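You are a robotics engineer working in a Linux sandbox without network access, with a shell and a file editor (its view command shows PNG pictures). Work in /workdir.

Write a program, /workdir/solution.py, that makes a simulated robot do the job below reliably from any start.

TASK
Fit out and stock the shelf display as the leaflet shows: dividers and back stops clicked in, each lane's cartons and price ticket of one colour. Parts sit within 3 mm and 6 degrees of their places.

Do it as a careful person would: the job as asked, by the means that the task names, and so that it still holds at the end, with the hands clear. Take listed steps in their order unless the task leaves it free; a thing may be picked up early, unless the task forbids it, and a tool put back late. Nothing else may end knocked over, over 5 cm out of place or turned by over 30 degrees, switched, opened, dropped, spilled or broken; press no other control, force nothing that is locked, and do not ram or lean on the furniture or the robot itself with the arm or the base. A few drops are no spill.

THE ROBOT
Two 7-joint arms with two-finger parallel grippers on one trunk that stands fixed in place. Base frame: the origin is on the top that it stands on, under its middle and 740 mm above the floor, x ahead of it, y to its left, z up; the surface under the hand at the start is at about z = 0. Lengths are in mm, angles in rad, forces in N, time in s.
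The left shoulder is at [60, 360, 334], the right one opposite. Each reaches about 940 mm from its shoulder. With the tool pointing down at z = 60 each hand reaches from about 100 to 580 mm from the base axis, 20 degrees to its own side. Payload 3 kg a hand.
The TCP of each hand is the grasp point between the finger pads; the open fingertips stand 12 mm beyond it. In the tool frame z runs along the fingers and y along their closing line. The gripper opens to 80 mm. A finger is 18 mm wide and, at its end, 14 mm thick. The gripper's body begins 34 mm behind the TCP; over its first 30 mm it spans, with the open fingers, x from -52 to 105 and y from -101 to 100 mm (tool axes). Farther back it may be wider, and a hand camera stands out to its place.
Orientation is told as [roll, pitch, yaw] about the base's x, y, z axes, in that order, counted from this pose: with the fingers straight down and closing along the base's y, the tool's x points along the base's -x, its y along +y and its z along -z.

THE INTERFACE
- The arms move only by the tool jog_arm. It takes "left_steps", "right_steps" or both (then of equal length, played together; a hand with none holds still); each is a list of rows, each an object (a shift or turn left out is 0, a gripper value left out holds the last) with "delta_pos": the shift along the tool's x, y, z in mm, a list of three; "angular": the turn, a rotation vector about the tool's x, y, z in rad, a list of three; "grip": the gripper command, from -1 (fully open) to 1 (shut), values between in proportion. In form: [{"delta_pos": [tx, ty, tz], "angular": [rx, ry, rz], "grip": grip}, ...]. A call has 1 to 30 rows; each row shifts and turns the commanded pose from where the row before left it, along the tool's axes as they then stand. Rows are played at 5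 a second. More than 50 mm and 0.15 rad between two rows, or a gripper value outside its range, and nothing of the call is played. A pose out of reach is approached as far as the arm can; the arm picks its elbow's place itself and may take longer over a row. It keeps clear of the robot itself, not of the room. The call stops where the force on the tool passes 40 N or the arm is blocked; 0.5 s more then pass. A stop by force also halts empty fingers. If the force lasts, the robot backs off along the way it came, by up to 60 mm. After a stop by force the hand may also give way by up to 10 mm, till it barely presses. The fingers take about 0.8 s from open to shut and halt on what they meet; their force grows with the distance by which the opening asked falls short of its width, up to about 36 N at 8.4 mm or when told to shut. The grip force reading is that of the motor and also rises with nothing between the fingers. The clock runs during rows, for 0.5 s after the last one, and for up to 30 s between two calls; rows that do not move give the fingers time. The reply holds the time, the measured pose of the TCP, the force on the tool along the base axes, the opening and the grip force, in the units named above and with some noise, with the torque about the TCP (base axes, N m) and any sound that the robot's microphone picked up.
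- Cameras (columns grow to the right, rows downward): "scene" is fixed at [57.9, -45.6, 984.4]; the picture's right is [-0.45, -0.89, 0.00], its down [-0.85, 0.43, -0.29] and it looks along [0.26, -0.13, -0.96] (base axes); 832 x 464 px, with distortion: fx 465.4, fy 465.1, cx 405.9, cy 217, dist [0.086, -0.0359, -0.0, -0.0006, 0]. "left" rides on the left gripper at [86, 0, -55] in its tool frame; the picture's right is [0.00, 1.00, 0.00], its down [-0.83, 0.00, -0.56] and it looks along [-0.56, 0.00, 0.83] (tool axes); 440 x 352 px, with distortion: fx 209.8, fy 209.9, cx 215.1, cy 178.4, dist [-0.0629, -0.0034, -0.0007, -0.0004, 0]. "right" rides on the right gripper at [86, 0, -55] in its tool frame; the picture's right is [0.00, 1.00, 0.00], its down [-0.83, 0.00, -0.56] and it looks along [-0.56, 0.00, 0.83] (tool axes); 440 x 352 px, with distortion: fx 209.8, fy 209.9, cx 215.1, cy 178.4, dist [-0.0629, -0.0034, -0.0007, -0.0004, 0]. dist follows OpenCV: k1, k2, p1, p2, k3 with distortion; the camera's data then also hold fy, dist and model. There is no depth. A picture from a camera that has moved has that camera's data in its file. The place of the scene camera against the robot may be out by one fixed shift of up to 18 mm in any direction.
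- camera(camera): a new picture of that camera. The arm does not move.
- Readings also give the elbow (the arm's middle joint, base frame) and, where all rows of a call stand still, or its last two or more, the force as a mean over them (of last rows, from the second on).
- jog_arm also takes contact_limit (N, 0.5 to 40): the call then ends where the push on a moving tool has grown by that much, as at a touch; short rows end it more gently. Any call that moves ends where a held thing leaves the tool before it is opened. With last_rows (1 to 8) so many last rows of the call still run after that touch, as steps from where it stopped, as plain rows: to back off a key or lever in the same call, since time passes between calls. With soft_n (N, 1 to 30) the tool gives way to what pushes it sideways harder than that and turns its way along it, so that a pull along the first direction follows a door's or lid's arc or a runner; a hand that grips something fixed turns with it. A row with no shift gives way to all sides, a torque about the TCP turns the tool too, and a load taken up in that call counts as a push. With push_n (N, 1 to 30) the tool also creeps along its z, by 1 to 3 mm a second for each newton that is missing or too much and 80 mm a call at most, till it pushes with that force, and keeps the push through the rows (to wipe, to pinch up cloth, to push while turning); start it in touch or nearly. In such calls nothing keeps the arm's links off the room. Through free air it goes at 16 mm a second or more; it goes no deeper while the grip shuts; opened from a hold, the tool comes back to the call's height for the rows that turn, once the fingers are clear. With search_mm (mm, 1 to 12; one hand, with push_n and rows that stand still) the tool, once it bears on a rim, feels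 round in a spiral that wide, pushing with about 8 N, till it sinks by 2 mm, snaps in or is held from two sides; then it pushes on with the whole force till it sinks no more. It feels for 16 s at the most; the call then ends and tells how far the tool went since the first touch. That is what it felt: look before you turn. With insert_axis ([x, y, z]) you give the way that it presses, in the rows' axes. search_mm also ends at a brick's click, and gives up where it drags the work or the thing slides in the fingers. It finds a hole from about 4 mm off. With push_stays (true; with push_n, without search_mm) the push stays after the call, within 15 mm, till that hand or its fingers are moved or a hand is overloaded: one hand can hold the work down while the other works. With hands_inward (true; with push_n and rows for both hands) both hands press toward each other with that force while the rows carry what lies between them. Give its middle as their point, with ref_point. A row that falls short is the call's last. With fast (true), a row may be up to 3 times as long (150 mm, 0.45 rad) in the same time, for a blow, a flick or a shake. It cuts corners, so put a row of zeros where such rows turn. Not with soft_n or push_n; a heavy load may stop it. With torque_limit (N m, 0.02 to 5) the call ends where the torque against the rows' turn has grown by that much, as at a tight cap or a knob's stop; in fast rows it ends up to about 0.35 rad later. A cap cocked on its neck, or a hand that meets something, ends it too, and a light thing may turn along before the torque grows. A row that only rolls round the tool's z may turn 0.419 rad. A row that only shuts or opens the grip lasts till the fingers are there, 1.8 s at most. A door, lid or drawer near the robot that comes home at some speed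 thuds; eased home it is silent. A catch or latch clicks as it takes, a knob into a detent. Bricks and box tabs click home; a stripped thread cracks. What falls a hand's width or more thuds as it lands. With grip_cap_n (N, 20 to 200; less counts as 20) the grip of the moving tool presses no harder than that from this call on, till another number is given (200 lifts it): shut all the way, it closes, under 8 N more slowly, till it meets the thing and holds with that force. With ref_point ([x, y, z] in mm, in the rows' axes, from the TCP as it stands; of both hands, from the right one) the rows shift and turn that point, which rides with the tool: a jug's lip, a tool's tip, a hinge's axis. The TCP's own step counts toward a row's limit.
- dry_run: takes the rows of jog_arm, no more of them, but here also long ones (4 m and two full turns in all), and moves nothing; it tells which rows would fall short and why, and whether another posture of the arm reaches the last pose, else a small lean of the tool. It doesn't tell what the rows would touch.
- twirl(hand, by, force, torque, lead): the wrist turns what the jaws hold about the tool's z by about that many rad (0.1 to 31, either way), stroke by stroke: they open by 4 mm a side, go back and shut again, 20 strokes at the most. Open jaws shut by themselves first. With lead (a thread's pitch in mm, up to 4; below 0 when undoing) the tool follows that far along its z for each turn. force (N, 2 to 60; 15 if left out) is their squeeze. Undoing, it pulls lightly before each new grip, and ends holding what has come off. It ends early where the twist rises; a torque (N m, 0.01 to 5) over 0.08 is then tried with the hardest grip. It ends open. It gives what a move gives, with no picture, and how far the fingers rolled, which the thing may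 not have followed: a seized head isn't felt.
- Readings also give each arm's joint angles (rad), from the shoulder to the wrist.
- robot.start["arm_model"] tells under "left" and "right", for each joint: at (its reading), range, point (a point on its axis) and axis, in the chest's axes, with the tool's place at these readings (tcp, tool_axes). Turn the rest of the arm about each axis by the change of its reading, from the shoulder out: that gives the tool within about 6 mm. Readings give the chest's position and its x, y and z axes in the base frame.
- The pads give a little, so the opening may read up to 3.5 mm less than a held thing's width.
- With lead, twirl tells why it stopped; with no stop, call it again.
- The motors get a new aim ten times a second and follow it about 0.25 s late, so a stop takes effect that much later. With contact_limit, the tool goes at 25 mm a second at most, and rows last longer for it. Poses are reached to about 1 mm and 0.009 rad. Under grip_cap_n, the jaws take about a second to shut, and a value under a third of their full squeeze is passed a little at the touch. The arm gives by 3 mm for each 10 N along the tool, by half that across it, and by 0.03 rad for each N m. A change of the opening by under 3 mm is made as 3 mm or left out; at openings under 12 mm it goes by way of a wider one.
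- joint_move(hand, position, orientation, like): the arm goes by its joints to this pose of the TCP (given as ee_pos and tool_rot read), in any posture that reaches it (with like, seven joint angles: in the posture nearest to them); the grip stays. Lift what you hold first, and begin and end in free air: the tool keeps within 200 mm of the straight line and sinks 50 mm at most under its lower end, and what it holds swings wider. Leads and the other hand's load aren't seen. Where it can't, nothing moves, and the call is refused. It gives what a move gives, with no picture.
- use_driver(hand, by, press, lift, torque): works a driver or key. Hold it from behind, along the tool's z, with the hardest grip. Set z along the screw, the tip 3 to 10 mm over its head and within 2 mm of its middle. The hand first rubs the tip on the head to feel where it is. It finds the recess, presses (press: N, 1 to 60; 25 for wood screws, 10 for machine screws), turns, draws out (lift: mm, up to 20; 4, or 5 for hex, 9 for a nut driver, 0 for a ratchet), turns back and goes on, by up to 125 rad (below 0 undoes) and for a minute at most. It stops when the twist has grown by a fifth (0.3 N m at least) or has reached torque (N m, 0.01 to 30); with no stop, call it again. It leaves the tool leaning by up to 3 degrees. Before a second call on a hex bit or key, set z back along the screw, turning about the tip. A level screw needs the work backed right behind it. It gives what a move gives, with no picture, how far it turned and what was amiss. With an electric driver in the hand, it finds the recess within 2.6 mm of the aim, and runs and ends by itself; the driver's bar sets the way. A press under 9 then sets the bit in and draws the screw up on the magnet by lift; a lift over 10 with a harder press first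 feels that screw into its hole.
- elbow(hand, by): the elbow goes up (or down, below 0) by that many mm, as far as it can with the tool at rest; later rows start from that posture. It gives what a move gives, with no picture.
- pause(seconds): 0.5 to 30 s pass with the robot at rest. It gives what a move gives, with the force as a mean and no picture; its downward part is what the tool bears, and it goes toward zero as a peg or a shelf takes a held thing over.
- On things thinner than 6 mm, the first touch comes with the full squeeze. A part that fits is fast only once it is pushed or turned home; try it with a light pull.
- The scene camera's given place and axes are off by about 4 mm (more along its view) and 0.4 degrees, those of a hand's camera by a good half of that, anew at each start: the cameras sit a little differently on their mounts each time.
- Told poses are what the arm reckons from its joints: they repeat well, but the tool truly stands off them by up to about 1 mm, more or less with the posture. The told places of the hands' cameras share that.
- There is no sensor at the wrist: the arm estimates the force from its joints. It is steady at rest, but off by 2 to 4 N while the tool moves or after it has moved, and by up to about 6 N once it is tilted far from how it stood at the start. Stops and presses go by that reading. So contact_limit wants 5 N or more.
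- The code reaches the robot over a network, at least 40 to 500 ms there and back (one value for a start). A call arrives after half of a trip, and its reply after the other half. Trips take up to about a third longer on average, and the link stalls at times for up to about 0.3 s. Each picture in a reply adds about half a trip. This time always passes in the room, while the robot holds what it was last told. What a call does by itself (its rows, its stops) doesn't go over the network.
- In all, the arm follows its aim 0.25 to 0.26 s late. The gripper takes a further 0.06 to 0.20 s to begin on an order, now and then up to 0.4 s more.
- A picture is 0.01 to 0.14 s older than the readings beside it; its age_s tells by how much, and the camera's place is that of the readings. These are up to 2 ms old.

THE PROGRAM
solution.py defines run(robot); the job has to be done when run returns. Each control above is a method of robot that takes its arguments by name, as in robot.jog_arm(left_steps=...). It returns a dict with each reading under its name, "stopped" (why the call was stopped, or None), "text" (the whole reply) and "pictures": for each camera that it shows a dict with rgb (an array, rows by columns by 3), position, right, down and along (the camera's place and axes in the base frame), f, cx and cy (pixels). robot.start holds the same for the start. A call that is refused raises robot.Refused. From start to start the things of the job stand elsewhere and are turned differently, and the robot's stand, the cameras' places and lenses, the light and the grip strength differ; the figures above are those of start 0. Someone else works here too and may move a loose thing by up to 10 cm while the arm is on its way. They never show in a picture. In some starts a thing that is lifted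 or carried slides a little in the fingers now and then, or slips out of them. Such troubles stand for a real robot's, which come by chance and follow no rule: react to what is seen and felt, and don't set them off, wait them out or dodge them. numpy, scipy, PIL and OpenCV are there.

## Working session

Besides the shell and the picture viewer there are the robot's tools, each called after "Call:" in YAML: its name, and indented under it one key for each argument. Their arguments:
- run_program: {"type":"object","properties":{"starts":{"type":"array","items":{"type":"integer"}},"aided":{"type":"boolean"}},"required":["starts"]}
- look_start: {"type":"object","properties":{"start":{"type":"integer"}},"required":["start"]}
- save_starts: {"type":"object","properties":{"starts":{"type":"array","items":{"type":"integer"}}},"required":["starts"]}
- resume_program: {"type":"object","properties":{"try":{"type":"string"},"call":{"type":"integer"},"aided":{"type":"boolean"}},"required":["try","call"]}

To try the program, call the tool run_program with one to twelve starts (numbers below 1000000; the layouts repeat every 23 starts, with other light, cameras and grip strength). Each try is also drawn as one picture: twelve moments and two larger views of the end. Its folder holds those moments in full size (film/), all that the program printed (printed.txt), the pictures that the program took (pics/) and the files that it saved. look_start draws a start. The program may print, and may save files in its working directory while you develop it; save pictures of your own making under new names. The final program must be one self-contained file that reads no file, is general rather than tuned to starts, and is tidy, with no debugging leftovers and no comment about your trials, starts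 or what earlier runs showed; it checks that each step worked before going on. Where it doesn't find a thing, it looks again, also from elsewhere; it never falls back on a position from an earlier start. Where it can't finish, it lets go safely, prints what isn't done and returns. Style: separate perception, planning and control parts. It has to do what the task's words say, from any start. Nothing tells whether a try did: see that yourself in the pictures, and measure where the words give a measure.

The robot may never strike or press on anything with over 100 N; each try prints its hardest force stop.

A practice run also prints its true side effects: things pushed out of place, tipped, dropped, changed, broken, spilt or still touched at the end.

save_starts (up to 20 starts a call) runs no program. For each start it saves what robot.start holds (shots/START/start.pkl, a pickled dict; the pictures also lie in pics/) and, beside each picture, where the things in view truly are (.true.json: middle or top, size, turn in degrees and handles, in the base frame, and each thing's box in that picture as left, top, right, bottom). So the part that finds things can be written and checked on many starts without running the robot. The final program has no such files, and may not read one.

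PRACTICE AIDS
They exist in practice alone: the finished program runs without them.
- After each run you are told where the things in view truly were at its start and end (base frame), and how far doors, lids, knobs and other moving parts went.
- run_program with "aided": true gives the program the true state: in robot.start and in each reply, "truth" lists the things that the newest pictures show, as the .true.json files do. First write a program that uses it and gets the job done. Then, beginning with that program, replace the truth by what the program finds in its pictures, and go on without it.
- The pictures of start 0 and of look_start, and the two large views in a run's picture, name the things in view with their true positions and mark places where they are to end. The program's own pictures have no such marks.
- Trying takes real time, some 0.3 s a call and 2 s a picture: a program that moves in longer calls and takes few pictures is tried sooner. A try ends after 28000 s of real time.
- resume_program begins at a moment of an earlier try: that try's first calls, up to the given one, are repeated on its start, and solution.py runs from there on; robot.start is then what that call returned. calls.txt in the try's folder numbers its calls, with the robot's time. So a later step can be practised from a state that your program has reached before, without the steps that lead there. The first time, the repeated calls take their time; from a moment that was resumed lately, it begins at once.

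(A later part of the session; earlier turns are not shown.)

```bash
cd /workdir && cat > dev/meas.py <<'E'
# stdin: start | base x y yaw | kind x y z yaw , ...
import sys, numpy as np
L=(-66,0,66); S=dict(f=([(x,-64) for x in L],26),t=([(x,-88) for x in L],22),c=([(x,y) for x in L for y in(-2.5,-39.5)],47),h=([(0,86)],69.5),d=([(x,0) for x in(-99,-33,33,99)],32),s=([(x,34) for x in L],36))
for line in sys.stdin:
    n,b,r=line.split('|'); bx,by,a=map(float,b.split()); c,s=np.cos(np.radians(a)),np.sin(np.radians(a)); w=[]
    for p in r.split(','):
        k,*v=p.split(); x,y,z,t=map(float,v); u=np.array([c*(x-bx)+s*(y-by),-s*(x-bx)+c*(y-by)])
        e=min((u-q for q in S[k][0]),key=np.linalg.norm); w.append((round(float(np.hypot(np.linalg.norm(e),z-S[k][1])),1),k,e.round(1).tolist(),(t-a+90)%180-90))
    print(n,len(w),'worst',sorted(w)[-2:],'yaw',max(abs(x[3]) for x in w))
E
python3 dev/meas.py <<'E'
71|304 -140 -90|f 240 -75 26 -90,t 216 -74 22 90,c 264 -74 47 89,c 302 -76 47 90,f 240 -207 26 90,t 216 -140 22 89,c 265 -141 47 -90,c 302 -140 47 90,f 240 -141 26 90,t 216 -207 22 90,c 303 -206 47 90,c 265 -207 47 90,h 390 -140 70 90,d 304 -41 32 90,d 304 -107 32 90
72|311 -51 -19|f 228 -90 26 -19,t 220 -113 22 161,c 248 -31 47 161,c 237 -67 47 161,f 353 -133 26 161,t 282 -134 22 161,c 311 -52 47 161,c 298 -90 47 161,f 290 -112 26 161,t 344 -156 22 161,c 372 -75 47 161,c 361 -109 47 161,h 340 32 70 161,d 218 -19 32 161,d 280 -40 32 161
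73|357 -346 13|t 313 -447 22 13,c 301 -398 47 13,c 292 -362 47 13,t 377 -431 22 13,c 366 -384 47 13,c 357 -349 47 13,t 442 -417 22 13,c 422 -332 47 13,c 430 -368 47 13,h 338 -262 70 13,d 325 -353 32 13,d 261 -368 32 13,d 389 -338 32 13,d 454 -323 32 13,s 414 -298 36 12
74|238 -142 88|f 300 -211 26 88,t 323 -212 22 88,c 276 -209 47 89,c 239 -207 47 88,f 302 -144 26 88,t 326 -146 22 88,c 241 -143 47 88,c 276 -144 47 88,f 305 -79 26 88,t 329 -79 22 88,c 243 -77 47 88,c 280 -78 47 88,h 150 -139 70 88,d 242 -43 32 88,d 240 -109 32 88
77|352 -210 -86|f 288 -215 26 94,t 260 -150 22 94,c 345 -145 47 94,c 307 -148 47 94,f 293 -281 26 94,t 264 -216 22 94,c 313 -213 47 94,c 350 -210 47 94,f 284 -148 26 94,t 269 -282 22 94,c 316 -279 47 94,c 354 -277 47 94,h 438 -205 70 94,d 359 -309 32 94,d 346 -111 32 94
78|368 -303 -85|f 304 -309 26 95,t 274 -245 22 95,c 323 -241 47 95,c 360 -238 47 95,f 310 -375 26 95,t 280 -311 22 95,c 328 -307 47 95,c 366 -303 47 95,f 298 -243 26 95,t 286 -377 22 95,c 372 -369 47 95,c 335 -373 47 95,h 453 -295 70 95,d 359 -205 32 95,d 365 -270 32 95
79|345 -237 6|t 288 -332 22 6,c 280 -246 47 6,c 283 -283 47 6,t 353 -325 22 6,c 348 -276 47 6,c 345 -239 47 6,c 415 -269 47 6,c 411 -232 47 6,h 336 -151 70 6,d 246 -247 32 6,d 312 -240 32 6,d 377 -234 32 6,d 443 -227 32 6,s 341 -203 36 6,s 407 -196 36 6
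82|245 -144 168|f 323 -95 26 168,t 328 -72 22 167,c 310 -156 47 168,c 318 -120 47 168,f 258 -82 26 168,t 263 -58 22 168,c 245 -142 47 168,c 253 -106 47 167,f 194 -68 26 168,t 199 -44 22 168,c 188 -92 47 168,c 181 -128 47 168,h 228 -229 70 168,d 148 -124 32 168,d 342 -165 32 168
E
cat dev/load.py | head -50
```

```text
71 15 worst [(1.5, 'c', [0.0, 1.5], 0.0), (2.1, 'c', [2.0, 0.5], 0.0)] yaw 1.0
72 15 worst [(1.7, 'c', [0.4, -1.6], 0.0), (2.0, 'h', [0.4, 1.9], 0.0)] yaw 0.0
73 15 worst [(1.7, 'c', [0.2, 1.6], 0.0), (1.8, 'c', [-0.9, 1.5], 0.0)] yaw 1.0
74 15 worst [(1.6, 'c', [-0.7, 1.5], 0.0), (2.1, 'h', [-0.1, 2.1], 0.0)] yaw 1.0
77 15 worst [(1.3, 'c', [0.3, -1.2], 0.0), (1.5, 'c', [1.0, -1.1], 0.0)] yaw 0.0
78 15 worst [(1.0, 'c', [0.9, 0.5], 0.0), (1.0, 'h', [-0.6, -0.6], 0.0)] yaw 0.0
79 15 worst [(1.2, 'c', [-1.1, 0.4], 0.0), (1.3, 't', [-1.2, -0.4], 0.0)] yaw 0.0
82 15 worst [(0.9, 'c', [-0.4, 0.8], 0.0), (1.3, 'h', [-1.0, 0.7], 0.0)] yaw 1.0
import glob,pickle,sys,time,json
_src=''.join(open(f).read() for f in sorted(glob.glob('/workdir/src/*.py')))
open('/tmp/_all.py','w').write(_src)
exec(compile(_src,'/tmp/_all.py','exec'))
np.set_printoptions(precision=2,suppress=True,linewidth=170)
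def rundir(run): return glob.glob(f'/workdir/runs/{run:03d}_*')[0] if isinstance(run,int) else f'/workdir/runs/{run[0]:03d}_start{run[1]}'
def log(run): return pickle.load(open(rundir(run)+'/log.pkl','rb'))
def startof(run): return int(rundir(run).split('start')[-1].split('_')[0])
def shots(run):
    S=pickle.load(open(rundir(run)+'/shots.pkl','rb'))
    for s in S:
        if s['rgb'].ndim<3: s['rgb']=cv2.imdecode(s['rgb'],1)
    return S
def start(s): return pickle.load(open(f'/workdir/shots/{s}/start.pkl','rb'))
def toolof(rd,h): return pose(rd[h+'_ee_pos'],Rotation.from_euler('xyz',rd[h+'_tool_rot']).as_matrix()@TOOL_DOWN)
class _R: pass
def rigof(st):
    r=_R(); r.start=st; return Rig(r)
def viewsof(run,calib=True,S=None,ncal=10):
    S=shots(run) if S is None else S
    if isinstance(run,int) and run<10: g=rigof(start(startof(run)))
    else: g=rigof({**S[0]['read'],'pictures':{'left':S[0],'right':S[1]}})
    V=[]
    for s in S:
        if s['cam']=='scene': continue
        g.reply=s['read']; v=g.view(s['cam'],s); v.truth=s['truth']; v.tag=s.get('tag'); v.call=s.get('call'); V.append(v)
    if calib:
        for h in HANDS:
            W=[v for v in V[:ncal] if v.hand==h and v.opening>60]
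            if W: g.mount[h]=rough_mount(W[0],g.told_mount[h])
        g.mount=calibrate([v for v in V[:ncal] if v.opening>60],g.mount,[])
        for v in V: v.mount_at(g.mount[v.hand])
    return g,V
def save(ims,cols,name='/tmp/v.png'):
    ims=list(ims)
    H=max(i.shape[0] for i in ims);W=max(i.shape[1] for i in ims)
    ims=[np.pad(i,((0,H-i.shape[0]),(0,W-i.shape[1]),(0,0))) for i in ims]
    while len(ims)%cols: ims.append(np.zeros_like(ims[0]))
    cv2.imwrite(name,np.vstack([np.hstack(ims[i:i+cols]) for i in range(0,len(ims),cols)])[:,:,::-1])
def draw(v,trs=(),sc=3,crop=None,gain=1.3,text=None):
    im=cv2.resize((np.clip(v.rgb/255*gain,0,1)**.8*255).astype(np.uint8),None,fx=sc,fy=sc,interpolation=cv2.INTER_CUBIC)
    for t in trs:
        for p,m in zip(t.pixel,t.matched()):
            cv2.circle(im,tuple(np.round(((p+.5)*sc-.5)*16).astype(int)),16 if sc>1.5 else 8,(0,255,0) if m>.4 else (255,0,0),-1,cv2.LINE_AA,4)
    if crop: im=im[int(max(crop[2],0)*sc):int(crop[3]*sc),int(max(crop[0],0)*sc):int(crop[1]*sc)]
    im=np.ascontiguousarray(im[::-1,::-1])
    if text is not None: cv2.putText(im,str(text),(4,16),0,.5,(255,255,0),1,cv2.LINE_AA)
    return im
def P(T): return None if T is None else np.array([*T[:3,3],np.degrees(yaw_of(T)),np.degrees(np.arccos(min(T[2,2],1)))]).round(1)
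def D(T): return np.array([*T[:3,3],*np.degrees(rotvec_of(T[:3,:3]))]).round(2)
```

```bash
cd /workdir && sed -n 50,100p dev/load.py; cat src/e_zwatch.py
```

```text
def D(T): return np.array([*T[:3,3],*np.degrees(rotvec_of(T[:3,:3]))]).round(2)
def layout(n):
    d=pickle.load(open(f'/workdir/dev/lay/{n}.pkl','rb')); W=Workplace(); K={k.name:k for k in (DIVIDER,STOP,FENCE,CARTON,TICKET,HEADER)}
    W.__dict__.update(_boards(d)); W.parts=[Part(K[k],c,T) for k,c,T in d['parts']]; return W
def _boards(d):
    d=dict(d); B={b.name:b for b in (BASE,RACK,TRAY)}
    if 'boards' in d:
        for k in ('boards','homes'): d[k]={B[n]:T for n,T in d[k].items()}
    else:
        d['boards']={b:d.pop(n) for n,b in B.items()}; d['homes']=dict(d['boards']); d.pop('base_home',None)
    return d
def filled(W,seats):
    for seat in seats:
        W=W.without(W.candidates(seat)[:1]); W.parts.append(Part(seat.kind,seat.colour(W.lanes),W.base@seat.pose,seat))
    return W
KINDS={k.name:k for k in (DIVIDER,STOP,FENCE,CARTON,TICKET,HEADER)}
def states(run): return pickle.load(open(rundir(run)+'/states.pkl','rb'))
def placeof(state):
    W=Workplace(); d=_boards(state['place'])
    for key in('parts','lost'): d[key]=[Part(KINDS[k],c,T,None if s is None else SEATS[s]) for k,c,T,s in d[key]]
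    W.__dict__.update(d); return W
class Run:
    """lazy views of a traced run, by call number"""
    def __init__(s,run):
        s.S=pickle.load(open(rundir(run)+'/shots.pkl','rb')); s.st=states(run); s.by={x['call']:x for x in s.S[2:]}
        a=[dict(x,rgb=cv2.imdecode(x['rgb'],1)) for x in s.S[:2]]
        s.rig=rigof({**a[0]['read'],'pictures':{'left':a[0],'right':a[1]}}); s.rig.mount=s.st[min(s.st)]['mount']; s.first=a
        s.trace=open(rundir(run)+'/trace.txt').read().split('\n')
    def view(s,call):
        x=s.by[call]; s.rig.reply=x['read']; v=s.rig.view(x['cam'],dict(x,rgb=cv2.imdecode(x['rgb'],1))); v.truth=x['truth']; v.call=call; return v
    def calls(s,a,b): return [c for c in s.by if a<=c<=b]
    def place(s,call): return placeof(s.st[max(k for k in s.st if k<=call)])
def truepose(t,kind): return pose(np.array(t['centre'])-kind.middle,rot_z(np.radians(t['yaw'])))
def overlay(v,part,where,others=Boxes(),**k):
    return draw(v,[Traces(v,part.edges.at(where),others+part.kind.boxes.at(where),3)],**k)
TN={'divider':'divider','back stop':'stop','fence':'fence','carton':'carton','ticket':'ticket','header':'header'}
def case(name):
    d=pickle.load(open(f'/workdir/dev/cases/{name}.pkl','rb'))
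    a=[dict(x,rgb=cv2.imdecode(x['rgb'],1)) for x in d['first']]
    rig=rigof({**a[0]['read'],'pictures':{'left':a[0],'right':a[1]}}); rig.mount=d['state']['mount']; V=[]
    for x in d['shots']:
        rig.reply=x['read']; v=rig.view(x['cam'],dict(x,rgb=cv2.imdecode(x['rgb'],1))); v.call=x['call']; V.append(v)
    W=placeof(d['state']); odd=[]
    for t in d['truth'].values():
        ks=[k for k,v in TN.items() if v in t['name']]
        if ks and t['centre'][2]<130 and min([np.linalg.norm(p.middle()-t['centre']) for p in W.parts if p.kind.name==ks[0]] or [999])>6: odd.append((KINDS[ks[0]],np.array(t['centre']),t['tilt'],t['yaw']))
    return W,V,d['point'],odd,list(d['truth'].values())
def cropat(v,pt,r=45,sc=3,trs=(),text=None):
    c=np.clip(v.pixels(np.array(pt,float)),r,np.array(v.rgb.shape[1::-1])-r).astype(int)
    return draw(v,trs,sc=sc,crop=(c[0]-r,c[0]+r,c[1]-r,c[1]+r),text=text)


# =============================================================================
# PERCEPTION: keeping up with what moves
# =============================================================================

FOUND = 0.3  # the least score of a part that is found anew
NEIGHBOURHOOD = 150.0
STRAYING = {FENCE: 1.8, TICKET: 2.0, CARTON: 2.3, HEADER: 4.2}  # a leaning part seems shifted as far as its top is
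FREE_STANDING = [(STOP, "purple")] + [(CARTON, colour) for colour in LANE_COLOURS]


@dataclass
class Sighting(Fit):
    """A part's fit, how well the colours bear it out (0 for white parts), and a score from all the evidence."""
    tint: float
    score: float

    def is_above(self, match):
        return self.seen >= ENOUGH_EDGES and self.match >= match

    def is_below(self, match):
        return self.seen >= ENOUGH_EDGES and self.match < match

    def is_gone(self):
        return self.is_below(0.25) and self.tint <= 0


class Watch:
    """Keeps what is known of the workplace in step with new pictures."""

    def __init__(self, place):
        self.place = place

    def locate(self, part, views, doubt, free=False, turned=np.eye(4)):
        """Fits a part near its known pose; only a `free` fit changes its height and its tilt."""
        kind, where, others = part.kind, part.pose @ turned, self.place.things([part])
        doubts = (doubt, doubt, 2 * doubt / kind.size[:2].max(), min(doubt, 4.0), *[min(doubt / 35, 0.12)] * 2)
        count = 6 if free else 3
        for _ in range(4 if free else 1):
            found = fit(part.edges, kind.boxes, where, views, doubts[:count], ALL_MOVES[:count], others)
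            where, is_steady = found.pose, not differ(kind, where, found.pose, 1.0, 0.03)
            if is_steady:
                break
        where = right_way_up(views, part, where, others)
        tint = 0.0 if part.colour == "white" else agreement(views, kind, part.colour, where, others)
        trust = 0.64 if part.colour == "white" else ramp(tint, 0, 0.5)
        match = found.match * (1 - 0.25 * (kind is TICKET) * ramp(where[2, 2], -0.3, -0.7))  # they seldom land on their heads
        return Sighting(where, match, found.seen, tint, trust * match * found.seen / (found.seen + 60))

    def review(self, part, views, doubt=1.5):
        """A sighting of a part as it is thought to rest, unless it is seen much better in some other way."""
        kind, near = part.kind, self.locate(part, views, doubt)
        ends = [np.eye(4)] + [kind.upside_down] * (kind is TICKET and not is_upright(part.pose))
        leans = (0.0, -0.22, 0.22) if kind in (FENCE, TICKET) else (0.0,)
        far = [self.locate(part, views, 2.5 if lean else 7.0, True, end @ pose(turn=rot_x(lean)))
               for end in ends for lean in leans]
        is_propped = differ(kind, part.pose, self.place.settled(kind, part.pose), 3.0, 0.25)
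        lead = 0.0 if is_propped else 0.06 if stands_free(part) and len(views) > 1 else 0.15
        far = [one for one in far if one.beats(near, lead) and self.place.could_rest(part, one.pose)]
        if part.seat and kind in (FENCE, TICKET) and len(views) > 1:
            caught = [self.locate(part, views, 2.5, turned=caught_on_end(kind, side)) for side in (-1, 1)]
            far += [one for one in caught if one.beats(near, 0.04)]
        return max(far, key=lambda one: one.match, default=near)

    def note_leaning(self, views):
        """Checks whether the free-standing parts rest squarely, or lean on something."""
        for part in filter(stands_free, list(self.place.parts)):
            self._accept(part, self.review(part, views).pose)

    def locate_board(self, board, views, doubt):
        """A board's pose as these pictures give it, its height included; None if they show that it is not there."""
        place, where, fixed = self.place, self.place.boards[board], self.place.fixtures(board)
        if board is not BASE and not fixed:
            return where
        model, others = place.model(board), place.things([board] + fixed)
        near, far = (fit(*model, where, views, (by, by, by / 120, 0.8), LEVEL_MOVES, others) for by in (1.5, doubt))
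        found = far if far.match > 1.15 * near.match else near
        if found.seen < 2 * ENOUGH_EDGES:
            return where
        if found.match < (0.4 if len(views) > 1 else 0.3):
            return None
        place.move(board, found.pose)
        return found.pose

    def _find_board(self, board, views):
        """Looks all over for a board that someone has moved; a holder is known by the coloured parts in its clips."""
        place, before = self.place, self.place.boards[board]
        if board is BASE:
            return find_base(views)
        guesses = [where @ like @ inverse(part.pose) @ before for part in place.fixtures(board) if part.colour != "white"
                   for _, where in find_loose(views, part.kind, part.colour, part.kind.rests[:1], place.holder_height, Boxes())
                   for like in part.kind.likenesses]
        return find_holder(place.model(board), [guess for guess in guesses
                                                if np.all(np.array(apart(before, guess)) < (150, 1.5))], views)

    def locate_held(self, part, held, view, lead):
        """A part's pose in the tool's frame. It counts as having slid down if that matches better by `lead`."""
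        (x, y, z), tcp, where = view.tool[:3, :3].T, view.tool[:3, 3], view.tool @ held
        others = self.place.things()

        def fitted(guess, direction, *doubts):
            moves = np.array([[*direction, 0, 0, 0], [0, 0, 0, *y], [*np.cross(y, direction), 0, 0, 0], [*y, 0, 0, 0],
                              [0, 0, 0, *x], [0, 0, 0, *z]])
            return fit(part.edges, part.kind.boxes, guess, [view], (*doubts, 0.8, 0.012, 0.012), moves, others, tcp)

        across, down = unit(np.cross(y, apply(where, part.kind.middle) - view.eye)), unit(y * y[2] - Z)
        still = fitted(where, across, 1.5, 0.02, 0.9)
        if still.seen < ENOUGH_EDGES or others.blocks(view.eye, apply(where, part.kind.skin[0])).mean() > 0.5:
            return held
        slid = [fitted(shifted(where, by * down), down, 4.0, 0.15, 0.9) for by in (3, 10, 17)]
        slid.append(fitted(where, across, 3.0, 0.25, 1.5))
        slid = [one for one in slid if one.match > still.match + lead and one.beats(still, 0.0)
                and part.kind.boxes.at(one.pose).distance(apply(view.tool, PAD_POINTS)).min() < 0]
        return inverse(view.tool) @ max(slid, key=lambda one: one.match, default=still).pose

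    def locate_offered(self, part, where, view, giving):
        """The pose of a part that the other hand holds out."""
        return fit(part.edges, part.kind.boxes, where, [view], (3, 3, 0.03, 3, 0.03, 0.03), ALL_MOVES, giving).pose

    def surprises(self, view, point):
        """Spots near a point where a picture misses a free-standing part, or shows one where none is known."""
        place = self.place
        spots = [part.middle() for part in place.parts
                 if stands_free(part) and is_near(part.middle(), point) and self.locate(part, [view], 4.0).is_gone()]
        known = Boxes.joined(part.boxes() for part in place.parts).grown(6.0)
        rest = view.without(known)
        known += (LEAFLET_BOXES.at(place.leaflet) + BASE_BULK.at(place.base) + FOOT_ROOM).grown(15.0)
        for _, colour in FREE_STANDING:
            patches = cv2.morphologyEx((rest.votes(colour) > 0.8).astype(np.uint8), cv2.MORPH_OPEN, np.ones((7, 7)))
            _, _, stats, centres = cv2.connectedComponentsWithStats(patches)
            for area, centre in zip(stats[1:, cv2.CC_STAT_AREA], centres[1:]):
                spot = view.at_height(centre, 30.0)
                size = area * (np.linalg.norm(spot - view.eye) / view.focal[0]) ** 2
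                if (size > 700 and is_near(spot, point) and place.is_open_ground(spot)
                        and not known.blocks(view.eye, spot[None])[0]):
                    spots.append(spot)
        return spots

    def update(self, views, point):
        """Goes by pictures from several sides of a point: finds the boards and the parts there anew."""
        place = self.place
        for board, before in list(place.boards.items()):
            if self.locate_board(board, views, 8.0) is None and (where := self._find_board(board, views)) is not None:
                place.move(board, where)
                place.homes[board] = place.boards[board] @ inverse(before) @ place.homes[board]
        sightings = {part: self.review(part, views, 6.0 if part.is_loose() else 1.5)
                     for part in place.parts if is_near(part.middle(), point, 90.0)}
        for part, found in sightings.items():
            if found.is_above(0.45):
                self._accept(part, found.pose, not is_near(part.middle(), point) or found.seen < 2 * ENOUGH_EDGES)
        doubtful = {part: found for part, found in sightings.items() if found.is_gone() or found.is_below(due_match(part))}
        unseen = [part for part in place.parts
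                  if stands_free(part) and not (part in sightings and sightings[part].seen >= ENOUGH_EDGES)]
        for part in self._search(views, doubtful, unseen):
            if part in doubtful and doubtful[part].is_gone() and doubtful[part].is_below(0.15):
                place.lose(part)

    def _accept(self, part, where, is_rough=False):
        """Notes a part where it is seen; one that needs no click and stands well within an open seat counts as seated."""
        place, kind = self.place, part.kind
        if part.seat and not has_strayed(kind, part.pose, where, is_rough):
            return
        settled = place.settled(kind, where)
        place.note(part, where if differ(kind, where, settled, 1.8, 0.06) else settled)
        for seat in [] if kind.clicks else place.open_seats(SEATS):
            home = place.base @ seat.pose
            if part in place.candidates(seat) and not differ(kind, home, where, 0.8 * STRAYING[kind], 0.06):
                place.note(part, home, seat)

    def _search(self, views, doubtful, unseen):
        """Looks for lost, doubtful and unseen parts wherever no other is known; returns those that were not found."""
        place, sought = self.place, self.place.lost + list(doubtful) + unseen
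        for kind, colour in sorted({(part.kind, part.colour) for part in sought}, key=lambda one: (-one[0].size.sum(), one[1])):
            owners = [part for part in sought if (part.kind, part.colour) == (kind, colour)]
            may_have_fallen = any(part not in unseen for part in owners)
            for score, where in Watch(place.without(doubtful))._strangers(views, kind, colour, may_have_fallen)[:len(owners)]:
                part = min(owners, key=lambda one: misplacement(kind, one.pose, where)[0] + 500 * (one in unseen))
                if score > max(1.3 * doubtful[part].score if part in doubtful else 0.0, FOUND + 0.1 * (part in unseen)):
                    owners.remove(part)
                    sought.remove(part)
                    self._accept(part, where)
        return sought

    def _strangers(self, views, kind, colour, may_have_fallen):
        """Scores and poses of the parts of a kind that the pictures show besides the known ones, the surest first."""
        place = self.place
        alike = Boxes.joined(part.boxes() for part in place.parts if part.colour == colour).grown(2.0)
        masked = [view.without(alike + LEAFLET_TILES.at(place.leaflet) if colour == "white" else alike) for view in views]
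        masked = [view.filled(colour) for view in masked] if kind is TICKET else masked
        flat = [where for _, where in find_loose(masked, kind, colour, kind.rests, place.floor_at, place.things())[:4]]
        found = [self.review(Part(kind, colour, where), views) for where in flat + place.sockets(kind) * may_have_fallen]
        for spot in likely_spots(masked, colour, place.is_open_ground(MAP_POINTS)) if may_have_fallen else ():
            found += [self.review(Part(kind, colour, where), views) if kind is TICKET else
                      self.locate(Part(kind, colour, where), views, 4.0, free=True)
                      for where in tumbled_poses(masked, kind, colour, spot, place.solid())]
        stranger = Part(kind, colour, None)
        return separate([(one.score, one.pose) for one in found
                         if place.could_rest(stranger, one.pose) and place.is_open_ground(apply(one.pose, kind.middle))], kind)


def right_way_up(views, part, where, others):
    """A block's outline leaves open which end is its top: the upper one, unless its print tells otherwise."""
    kind = part.kind
    if len(kind.likenesses) == 1 or kind is TICKET:
        return where
    lead = print_lead(views, kind, part.colour, where, others) if kind.heading and abs(where[2, 2]) < 0.9 else where[2, 2]
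    return where @ kind.upside_down if lead < -0.02 else where


def caught_on_end(kind, side):
    """How a flat part stands in its slot when one of its corners has stayed on the slot's end wall."""
    tilt = np.arcsin(kind.rim / (kind.size[0] - 3))
    return pose((side * (2 + kind.size[2] * tilt / 2), 0, kind.size[0] * np.sin(tilt) / 2), rot_y(-side * tilt))


def due_match(part):
    """How well a part should match to be trusted where it is; white parts and stops show poorly in their sockets."""
    if part.is_loose() or part.kind is TICKET:
        return 0.45
    return 0.0 if part.colour == "white" or part.kind is STOP else 0.3 if part.seat else 0.45


def stands_free(part):
    return (part.kind, part.colour) in FREE_STANDING and not part.seat


def is_near(spot, point, more=0.0):
    return np.linalg.norm((spot - point)[:2]) < NEIGHBOURHOOD + more


def has_strayed(kind, home, where, is_rough):
    """Whether a part that is seen at this pose has left its place, or leans in it."""
    return differ(kind, home, where, *((4.2, 0.14) if is_rough or kind.clicks else (STRAYING[kind], 0.09)))


def differ(kind, a, b, distance, angle):
    """Whether two poses of a part lie farther apart than this."""
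    return bool(np.any(np.array(misplacement(kind, a, b)) > (distance, angle)))
```

```bash
cd /workdir && cat src/e_finding.py
```

```text
# =============================================================================
# PERCEPTION: finding the bench, the kit and the cameras' true places
# =============================================================================

MAP_STEP = 4.0
MAP_POINTS = np.stack(np.meshgrid(np.arange(-120, 900, MAP_STEP), np.arange(-1300, 640, MAP_STEP), [0.0],
                                  indexing="ij"), -1)[:, :, 0]


def from_above(views, colour, z=0.0):
    """For each view a map of the colour on a level plane; NaN where the view does not show it."""
    points = MAP_POINTS + z * Z
    return np.array([np.where(view.shows(points), view.share_at(colour, points), np.nan) for view in views])


def bench_ends(views):
    """How far the bench's wood is seen to reach ahead and to the right."""
    wood = (np.nan_to_num(from_above(views, "wood")).max(0) > 0.6).astype(np.uint8)
    wood = cv2.morphologyEx(wood, cv2.MORPH_OPEN, np.ones((7, 7), np.uint8))
    _, labels, stats, _ = cv2.connectedComponentsWithStats(wood)
    wood = np.isin(labels, 1 + np.nonzero(stats[1:, cv2.CC_STAT_AREA] > 1500)[0])
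    if not wood.any():
        return 0.0, 0.0
    return MAP_POINTS[wood.sum(1) > 25, 0, 0].max(initial=0.0), MAP_POINTS[0, wood.sum(0) > 25, 1].min(initial=0.0)


def rough_mount(view, told):
    """A hand camera's place on its tool, from where a picture shows the finger pads."""
    view.camera, view.depth[:] = view.tool @ told, np.inf
    traces = Traces(view, pad_edges(view.opening).at(view.tool), reach=20)
    trials = grid_of(np.arange(-6.5, 6.6, 0.5), np.arange(-6.5, 6.6, 0.5), np.arange(-9, 11.1, 1.0))
    slope = -traces.sensitivity(view.eye)[:, :3] @ view.camera[:3, :3]
    return told @ pose(trials[traces.merit(trials @ slope.T).argmax()])


def calibrate(views, mounts, marks, others=Boxes(), pads=4.0):
    """The cameras' mounts that make all views agree on the finger pads and on marks given as (edges, pose)."""
    doubt = np.concatenate([[2.5, 2.5, 3.5, 0.005, 0.005, 0.005]] * 2 + [[3, 3, 0.03]] * len(marks))
    change = np.zeros(len(doubt))

    def mount(hand):
        own = change[6 * HANDS.index(hand):][:6]
        return mounts[hand] @ pose(own[:3], rot_of(own[3:]))

    for spread in (3, 2.5, 2, 1.5, 1.2, 1):
        square, pull = np.diag(1 / doubt ** 2), -change / doubt ** 2
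        for view in views:
            view.camera, depth = view.tool @ mount(view.hand), view.depth
            view.depth = np.full_like(depth, np.inf)
            found = [(Traces(view, pad_edges(view.opening).at(view.tool), reach=5), None)]
            view.depth = depth
            for k, (edges, where) in enumerate(marks):
                placed = edges.at(moved(where, change[12 + 3 * k:][:3] @ FLAT_MOVES))
                found.append((Traces(view, placed, others, reach=5), k))
            for traces, k in found:
                slope, first = np.zeros((len(traces), len(doubt))), 6 * HANDS.index(view.hand)
                slope[:, first:first + 6] = -traces.sensitivity(view.eye) @ np.kron(np.eye(2), view.camera[:3, :3])
                offset, strength = traces.nearest(spread)
                weight = robust_weights(offset, strength, spread)
                if k is None:
                    weight *= pads / sum(other.hand == view.hand for other in views)
                else:
                    slope[:, 12 + 3 * k:15 + 3 * k] = traces.sensitivity(marks[k][1][:3, 3]) @ FLAT_MOVES.T
                    weight *= 40 / (weight.sum() + 80)
                square, pull = square + slope.T @ (slope * weight[:, None]), pull + slope.T @ (weight * offset)
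        change += np.linalg.solve(square, pull)
    return {hand: mount(hand) for hand in HANDS}


def best_places(views, inside, around, yaws, z, count=1):
    """The best poses of a flat grey shape; it and the wood round it are given as boxes."""
    maps = from_above(views, "grey", z)
    vote = (np.nansum(2 * maps - 1, 0) / np.maximum(np.isfinite(maps).sum(0), 1)).astype(np.float32)
    cells = np.arange(-60, 61) * MAP_STEP
    cells = grid_of(cells, cells, [0.0]).reshape(len(cells), len(cells), 3)
    scores = []
    for yaw in yaws:
        shape, whole = (boxes.at(flat_pose(0, 0, yaw)).distance(cells).min(-1) <= 0 for boxes in (inside, around))
        rim = whole & ~shape
        scores.append(cv2.filter2D(vote, -1, shape / shape.sum() - rim / rim.sum(), borderType=cv2.BORDER_CONSTANT))
    scores, found = np.array(scores), []
    for _ in range(count):
        k, i, j = np.unravel_index(scores.argmax(), scores.shape)
        found.append(flat_pose(*MAP_POINTS[i, j, :2], yaws[k]))
        scores[:, max(i - 25, 0):i + 25, max(j - 25, 0):j + 25] = -9
    return found


def find_base(views):
    plate = BASE_BOXES[:1]
    rough = best_places(views, plate, plate.grown(14), np.arange(36) * np.pi / 36, PLATE, 2)
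    views = sorted(views, key=lambda view: -view.shows(apply(rough[0], BASE_EDGES.point)).sum())[:5]
    fits = [fit(BASE_EDGES[::4], BASE_BOXES, guess @ turn, views, (8, 8, 0.06))
            for guess in rough for turn in (np.eye(4), HALF_TURN)]
    best = max(fits, key=lambda found: found.match)
    return best.pose if best.match > 0.25 else None


def find_leaflet(views):
    """The leaflet's pose, and the lanes' colours from left to right as its view from above shows them."""
    rough = best_places(views, Boxes.spanning((-210, 210, 0, 24, -1, 1)), Boxes.spanning((-240, 240, -20, 24, -1, 1)),
                        np.linspace(-0.4, 0.4, 21) - np.pi / 2, 0.0, 3)
    left, right, low, high = LEAFLET_PLAN
    lanes = np.array([grid_of(np.linspace(-5, 5, 4) + (left + right) / 2 + 0.35 * PITCH * lane,
                              low + np.linspace(0.25, 0.55, 6) * (high - low), [0.0]) for lane in (-1, 0, 1)])
    for guess in rough:
        where = fit(LEAFLET_EDGES, Boxes(), guess, views, (14, 14, 0.04)).pose
        points = apply(where @ LEAFLET_SHEET, lanes)
        seen = np.array([view.shows(points) for view in views])
        shares = {colour: (np.array([view.share_at(colour, points) for view in views]) * seen).sum((0, 2))
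                  / np.maximum(seen.sum((0, 2)), 1) for colour in LANE_COLOURS}
        for order in itertools.permutations(LANE_COLOURS):
            if min(shares[colour][lane] for lane, colour in enumerate(order)) > 0.25:
                return where, order
    return None, None


def silhouette(view, boxes):
    """The boxes' shape in the picture, with a margin, and the pixel at which it begins."""
    corners = boxes.corners()
    pixels = np.clip(view.pixels(corners).reshape(-1, 2), -150, 600)
    origin = np.floor(pixels.min(0)).astype(int) - 3
    shape = np.zeros(np.ceil(pixels.max(0) - origin + 4).astype(int)[::-1], np.float32)
    for outline in corners:
        view.paint(shape, outline, 1.0, origin)
    return shape, origin


def rough_poses(view, kind, colour, rests, floor_at):
    """Rough poses at which the kind's silhouette fits the picture's patches of a colour."""
    vote, found, pad = view.votes(colour), [], 400
    _, _, stats, centres = cv2.connectedComponentsWithStats((vote > 0.2).astype(np.uint8))
    vote = np.pad(vote, pad)
    for (_, _, width, height, area), centre in zip(stats[1:], centres[1:]):
        trials, reach = [], min(int(max(width, height) / 2) + 2, 90)
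        for rest in rests if area > 40 else ():
            middle = apply(rest, kind.middle)[2]
            floor = floor_at(view.at_height(centre, middle))
            if floor is None:
                continue
            x, y, _ = view.at_height(centre, floor + middle)
            for yaw in np.arange(0, 2 * np.pi / len(kind.likenesses), min(0.262, 8 / kind.size[:2].max())):
                shape, origin = silhouette(view, kind.boxes.at(flat_pose(x, y, yaw, floor) @ rest))
                if area < 0.3 * shape.sum():
                    continue
                rim = 0.7 * (cv2.dilate(shape, np.ones((7, 7), np.uint8)) - shape)
                (left, top), (right, bottom) = origin + pad - reach, origin + pad + reach + shape.shape[::-1]
                score = cv2.matchTemplate(vote[top:bottom, left:right], shape - rim, cv2.TM_CCORR)
                _, best, _, shift = cv2.minMaxLoc(score / (shape.sum() + rim.sum()))
                spot = view.at_height(centre + shift - reach, floor + middle)
                trials.append((best, flat_pose(*spot[:2], yaw, floor) @ rest))
        found += distinct([trial for trial in trials if trial[0] > 0.4], kind, 12, 0.5)[:3]
    return found


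def likely_spots(views, colour, ground):
    """Points over the ground, which is a mask on the map, that look this colour from all sides."""
    points = MAP_POINTS[::2, ::2, None] + np.arange(4, 100, 12)[:, None] * Z
    total, count = np.zeros(points.shape[:3]), np.ones(points.shape[:3])
    over = points[ground[::2, ::2]]
    for view in views:
        seen = view.shows(over)
        total[ground[::2, ::2]] += seen * sampled(view.votes(colour), view.pixels(over))
        count[ground[::2, ::2]] += seen
    score, spots = gaussian_filter(np.maximum(total / count, 0) ** 3, 1.0), []
    while len(spots) < 3 and score.max() > 0.02:
        spots.append(points[np.unravel_index(score.argmax(), score.shape)])
        score[np.linalg.norm((points - spots[-1])[..., :2], axis=-1) < 60] = 0
    return spots


def tumbled_poses(views, kind, colour, spot, solid):
    """Rough poses near a spot, at any tilt, in which a part covers the most of its colour and keeps out of the solid."""
    def cover(middles, turns):
        points, normals = middles[:, None] + skin @ turns.transpose(0, 2, 1), areas @ turns.transpose(0, 2, 1)
        shown = sum(np.maximum(normals @ unit(view.eye - spot), 0) * sampled(vote, view.pixels(points))
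                    for view, vote in zip(views, votes))
        return shown.sum(1) - len(views) * ramp(solid.distance(points).min(-1), -1, -6) @ np.linalg.norm(areas, axis=1)

    views = sorted(views, key=lambda view: (not view.shows(spot[None])[0], np.linalg.norm(view.eye - spot)))[:4]
    votes, rng, size = [view.votes(colour) for view in views], np.random.default_rng(0), kind.size.max()
    solid = solid[np.argsort(solid.distance(spot))[:12]]
    skin, areas = kind.boxes.at(pose(-kind.middle)).skin(1.3 * np.sqrt(size))
    middles, turns = spot + rng.normal(0, size / 6, (1000, 3)), Rotation.from_quat(rng.normal(size=(1000, 4))).as_matrix()
    kept, brood = 25, 16
    best = np.argsort(-cover(middles, turns))[:kept]
    for stride in np.geomspace(10, 1, 16):
        steps = rng.normal(0, stride, (kept * brood, 6)) * (np.arange(kept * brood) % brood > 0)[:, None]
        middles = np.repeat(middles[best], brood, 0) + steps[:, :3] / 2
        turns = Rotation.from_rotvec(steps[:, 3:] / 30).as_matrix() @ np.repeat(turns[best], brood, 0)
        covered = cover(middles, turns)
        best = covered.reshape(kept, brood).argmax(1) + brood * np.arange(kept)
    rated = [(covered[k], pose(middles[k], turns[k]) @ pose(-kind.middle)) for k in best]
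    return [where for _, where in distinct(rated, kind, 8, 0.3)[:4]]


def distinct(rated, kind, distance, angle):
    """The best of the rated poses, leaving out those near a better one."""
    kept = []
    for score, where in sorted(rated, key=lambda entry: -entry[0]):
        if all(np.any(np.array(misplacement(kind, where, other)) > (distance, angle)) for _, other in kept):
            kept.append((score, where))
    return kept


def separate(rated, kind):
    """The best of the rated poses, leaving out those at which the part would overlap a better one."""
    kept = []
    for score, where in sorted(rated, key=lambda entry: -entry[0]):
        if kind.boxes.at(where).gap(Boxes.joined(kind.boxes.at(other) for _, other in kept)) > -2:
            kept.append((score, where))
    return kept


def misplacement(kind, a, b):
    """Distance between the middles of two poses of a part, and the least angle between them."""
    cosine = max((np.trace(a[:3, :3].T @ (b @ like)[:3, :3]) - 1) / 2 for like in kind.likenesses)
    return np.linalg.norm(apply(a, kind.middle) - apply(b, kind.middle)), np.arccos(np.clip(cosine, -1, 1))


def agreement(views, kind, colour, where, others):
    """How well the pictures' colours bear out a part at a pose: from -1 to 1.

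    Only a ticket's narrow border is coloured; allowance is made for its blurring into the bench."""
    (x, _, z), (half, low, high) = kind.skin[0].T, TICKET_PANEL
    coloured = (np.abs(x) > half) | (z < low) | (z > high) | (kind is not TICKET)
    points, areas = apply(where, kind.skin[0][coloured]), kind.skin[1][coloured] @ where[:3, :3].T
    total = weight = 0.0
    for view in views:
        rays = view.eye - points
        sizes = (areas * rays).sum(1) / np.linalg.norm(rays, axis=1) ** 3
        seen = sizes > 0
        seen[seen] = view.shows(points[seen], others + kind.boxes.at(where))
        if seen.any():
            votes = sampled(view.votes(colour), view.pixels(points[seen]))
            total, weight = total + votes @ sizes[seen], weight + np.maximum(np.abs(votes), 0.4) @ sizes[seen]
    return min((total + 0.4 * weight * (kind is TICKET)) / max(weight, 1e-3), 1.0)


def print_lead(views, kind, colour, where, others):
    """By how much the print on a part bears out its pose rather than the same pose upside down."""
    (width, depth, height), (low, high, patch) = kind.size, kind.heading
    levels = np.arange(1.5, height - 1)
    face = grid_of(np.arange(2.5 - width / 2, width / 2 - 2), [0.0], levels)
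    total, weight = 0.0, 50.0
    for view, side in itertools.product(views, (-1, 1)):
        points = apply(where, face + side * depth / 2 * Y)
        ray = view.eye - points.mean(0)
        facing = side * where[:3, 1] @ unit(ray)
        if facing > 0.25:
            seen = view.shows(points, others).reshape(-1, len(levels))
            purity = np.log(sampled(view.smooth, view.pixels(points)) + 12) @ CUE[colour][:3]
            ink = cv2.morphologyEx(purity.reshape(seen.shape), cv2.MORPH_BLACKHAT, np.ones((patch, patch)))
            sharpness = min(facing * view.focal[0] / np.linalg.norm(ray), 1.0) ** 2
            counted = sharpness * (seen & seen[:, ::-1] & (low <= levels) & (levels <= high))
            total, weight = total + (counted * (ink - ink[:, ::-1])).sum(), weight + counted.sum()
    return total / weight


def find_loose(views, kind, colour, rests, floor_at, others):
    """Scores and poses of the parts of one kind and colour that the pictures show, the surest first."""
    rough = [entry for view in views for entry in rough_poses(view, kind, colour, rests, floor_at)]
    rated = []
    for _, guess in distinct(rough, kind, 9, 0.3)[:24]:
        if agreement(views, kind, colour, guess, others) > 0.2:
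            found = fit(kind.edges[colour], kind.boxes, guess, views, (8, 8, 8 / kind.size[:2].max()), others=others)
            rated.append((found.match * agreement(views, kind, colour, found.pose, others), found.pose))
    return separate(rated, kind)


def holder_model(holder):
    """The edges and boxes of a holder that is still full."""
    edges = Edges.joined(kind.edges[kind.colours[0]].at(where) for kind, where in holder.stands if kind is not TICKET)
    return edges, Boxes.joined([holder.boxes] + [kind.boxes.at(where) for kind, where in holder.stands if kind is not FENCE])


def find_holder(model, guesses, views):
    fits = [fit(*model, guess, views, (6, 6, 0.06)) for guess in guesses]
    best = max(fits, key=lambda found: found.match, default=None)
    return best.pose if best and best.match > 0.3 else None


def ticket_colours(views, poses, others):
    """The colours of the tickets at these poses; there is one of each."""
    face = grid_of(np.linspace(-22, 22, 12), [-1.5, 1.5], np.linspace(12, 30, 7))
    shares = []
    for where in poses:
        points = apply(where, face)
        seen = [view.shows(points, others + TICKET.boxes.at(where)) for view in views]
        shares.append({colour: sum((view.share_at(colour, points) * some).sum() for view, some in zip(views, seen))
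                       for colour in LANE_COLOURS})
    return max(itertools.permutations(LANE_COLOURS),
               key=lambda order: sum(np.sqrt(share[colour]) for share, colour in zip(shares, order)))
```

```bash
cd /workdir && cat > /tmp/a.py <<'E'
exec(open('/workdir/dev/load.py').read())
R=Run((49,78)); W2=R.place(1018); f=[p for p in W2.parts if p.kind is FENCE and not p.seat][0]
W=R.place(430); ims=[]; V=[]
for c in R.calls(390,527):
    v=R.view(c)
    if v.shows(f.middle()[None])[0]:
        V.append(v); ims.append(cropat(v,f.middle(),45,2.5,text=c))
save(ims[:20],5)
print([v.call for v in V], W.is_open_ground(f.middle()))
for a,b in((390,406),(390,430),(431,442),(443,454),(469,484)):
    U=[R.view(c) for c in R.calls(a,b)]
    s=Watch(W).review(Part(FENCE,'white',f.pose),U); print(a,b,len(U),'m%.2f n%d s%.2f'%(s.match,s.seen,s.score),P(s.pose),W.could_rest(Part(FENCE,'white',None),s.pose))
    t=time.time(); print('   ',[(round(s,2),P(w)) for s,w in Watch(W)._strangers(U,FENCE,'white',True)[:2]],round(time.time()-t))
E
python3 /tmp/a.py; W=150 dev/tx.sh 49 78 469 527 | head -20
```

```text
[393, 396, 406, 418, 420, 422, 426, 428, 430, 435, 442, 450, 474, 484, 493, 502, 505, 516, 518, 520, 524, 526] True
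390 406 3 m0.09 n120 s0.04 [ 325.6 -546.     1.5 -109.6   90. ] True
    [(np.float64(0.2), array([ 302. , -307.8,    6.7,  -86.9,   15.7])), (np.float64(0.06), array([ 191.8, -675.9,    8. ,  -77.2,    0. ]))] 6
390 430 11 m0.12 n377 s0.06 [ 325.3 -547.1    1.5 -109.3   90. ] True
    [(np.float64(0.14), array([ 304.8, -308.4,    7. ,  -86.2,    0. ])), (np.float64(0.06), array([ 174. , -602.7,    8. ,  -77.6,    0. ]))] 21
431 442 3 m0.22 n87 s0.08 [ 325.9 -545.8    1.5 -109.4   90. ] True
    [(np.float64(0.25), array([  59.8, -415.7,    5.2,  -11.2,   83.8])), (np.float64(0.2), array([ 301.3, -306.3,    7.5,  -85.1,   14.6]))] 7
443 454 3 m0.00 n0 s0.00 [ 325.4 -545.8    1.5 -110.    90. ] True
    [(np.float64(0.19), array([ 279.5, -400.5,    8.5,   95.3,   90. ])), (np.float64(0.17), array([ 264.1, -222.4,    8.5,   95.1,   90. ]))] 7
469 484 3 m0.12 n124 s0.05 [ 325.5 -546.5    1.5 -109.3   90. ] True
    [(np.float64(0.07), array([ 304.7, -308.5,    7. ,  -84.5,    0. ])), (np.float64(0.02), array([ 191.8, -675.7,    8. ,  -77.6,    0. ]))] 6
 484 985.8 UPDATE 3 [174 -603 0.]
 484 985.8 base [0.2 0.9 0.3 0 0 -0.1] m0.66 n1298
 484 985.8 rack [0 0 0 0 0 0.] m0.76 n53
 484 985.8 tray [1.2 -0.5 0.1 0 0 -0.2] m0.65 n826
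 493 1013.6 LOOK AGAIN [369 -303 0.] ['fence']
 495 1017.6 PRINT refused 495 joint_move it found no way there; nothing moved [0 -0.9 0 2 0 1.2 0.]
 505 1034.9 UPDATE 4 [369 -303 0.]
 505 1034.9 base [-0.1 -0.8 0.3 0 0 0.] m0.65 n7405
 505 1034.9 rack [-0.3 -0.1 0.3 0 0 -0.] m0.69 n282
 505 1034.9 tray [-0.2 0.1 -0.1 0 0 0.] m0.44 n103
```

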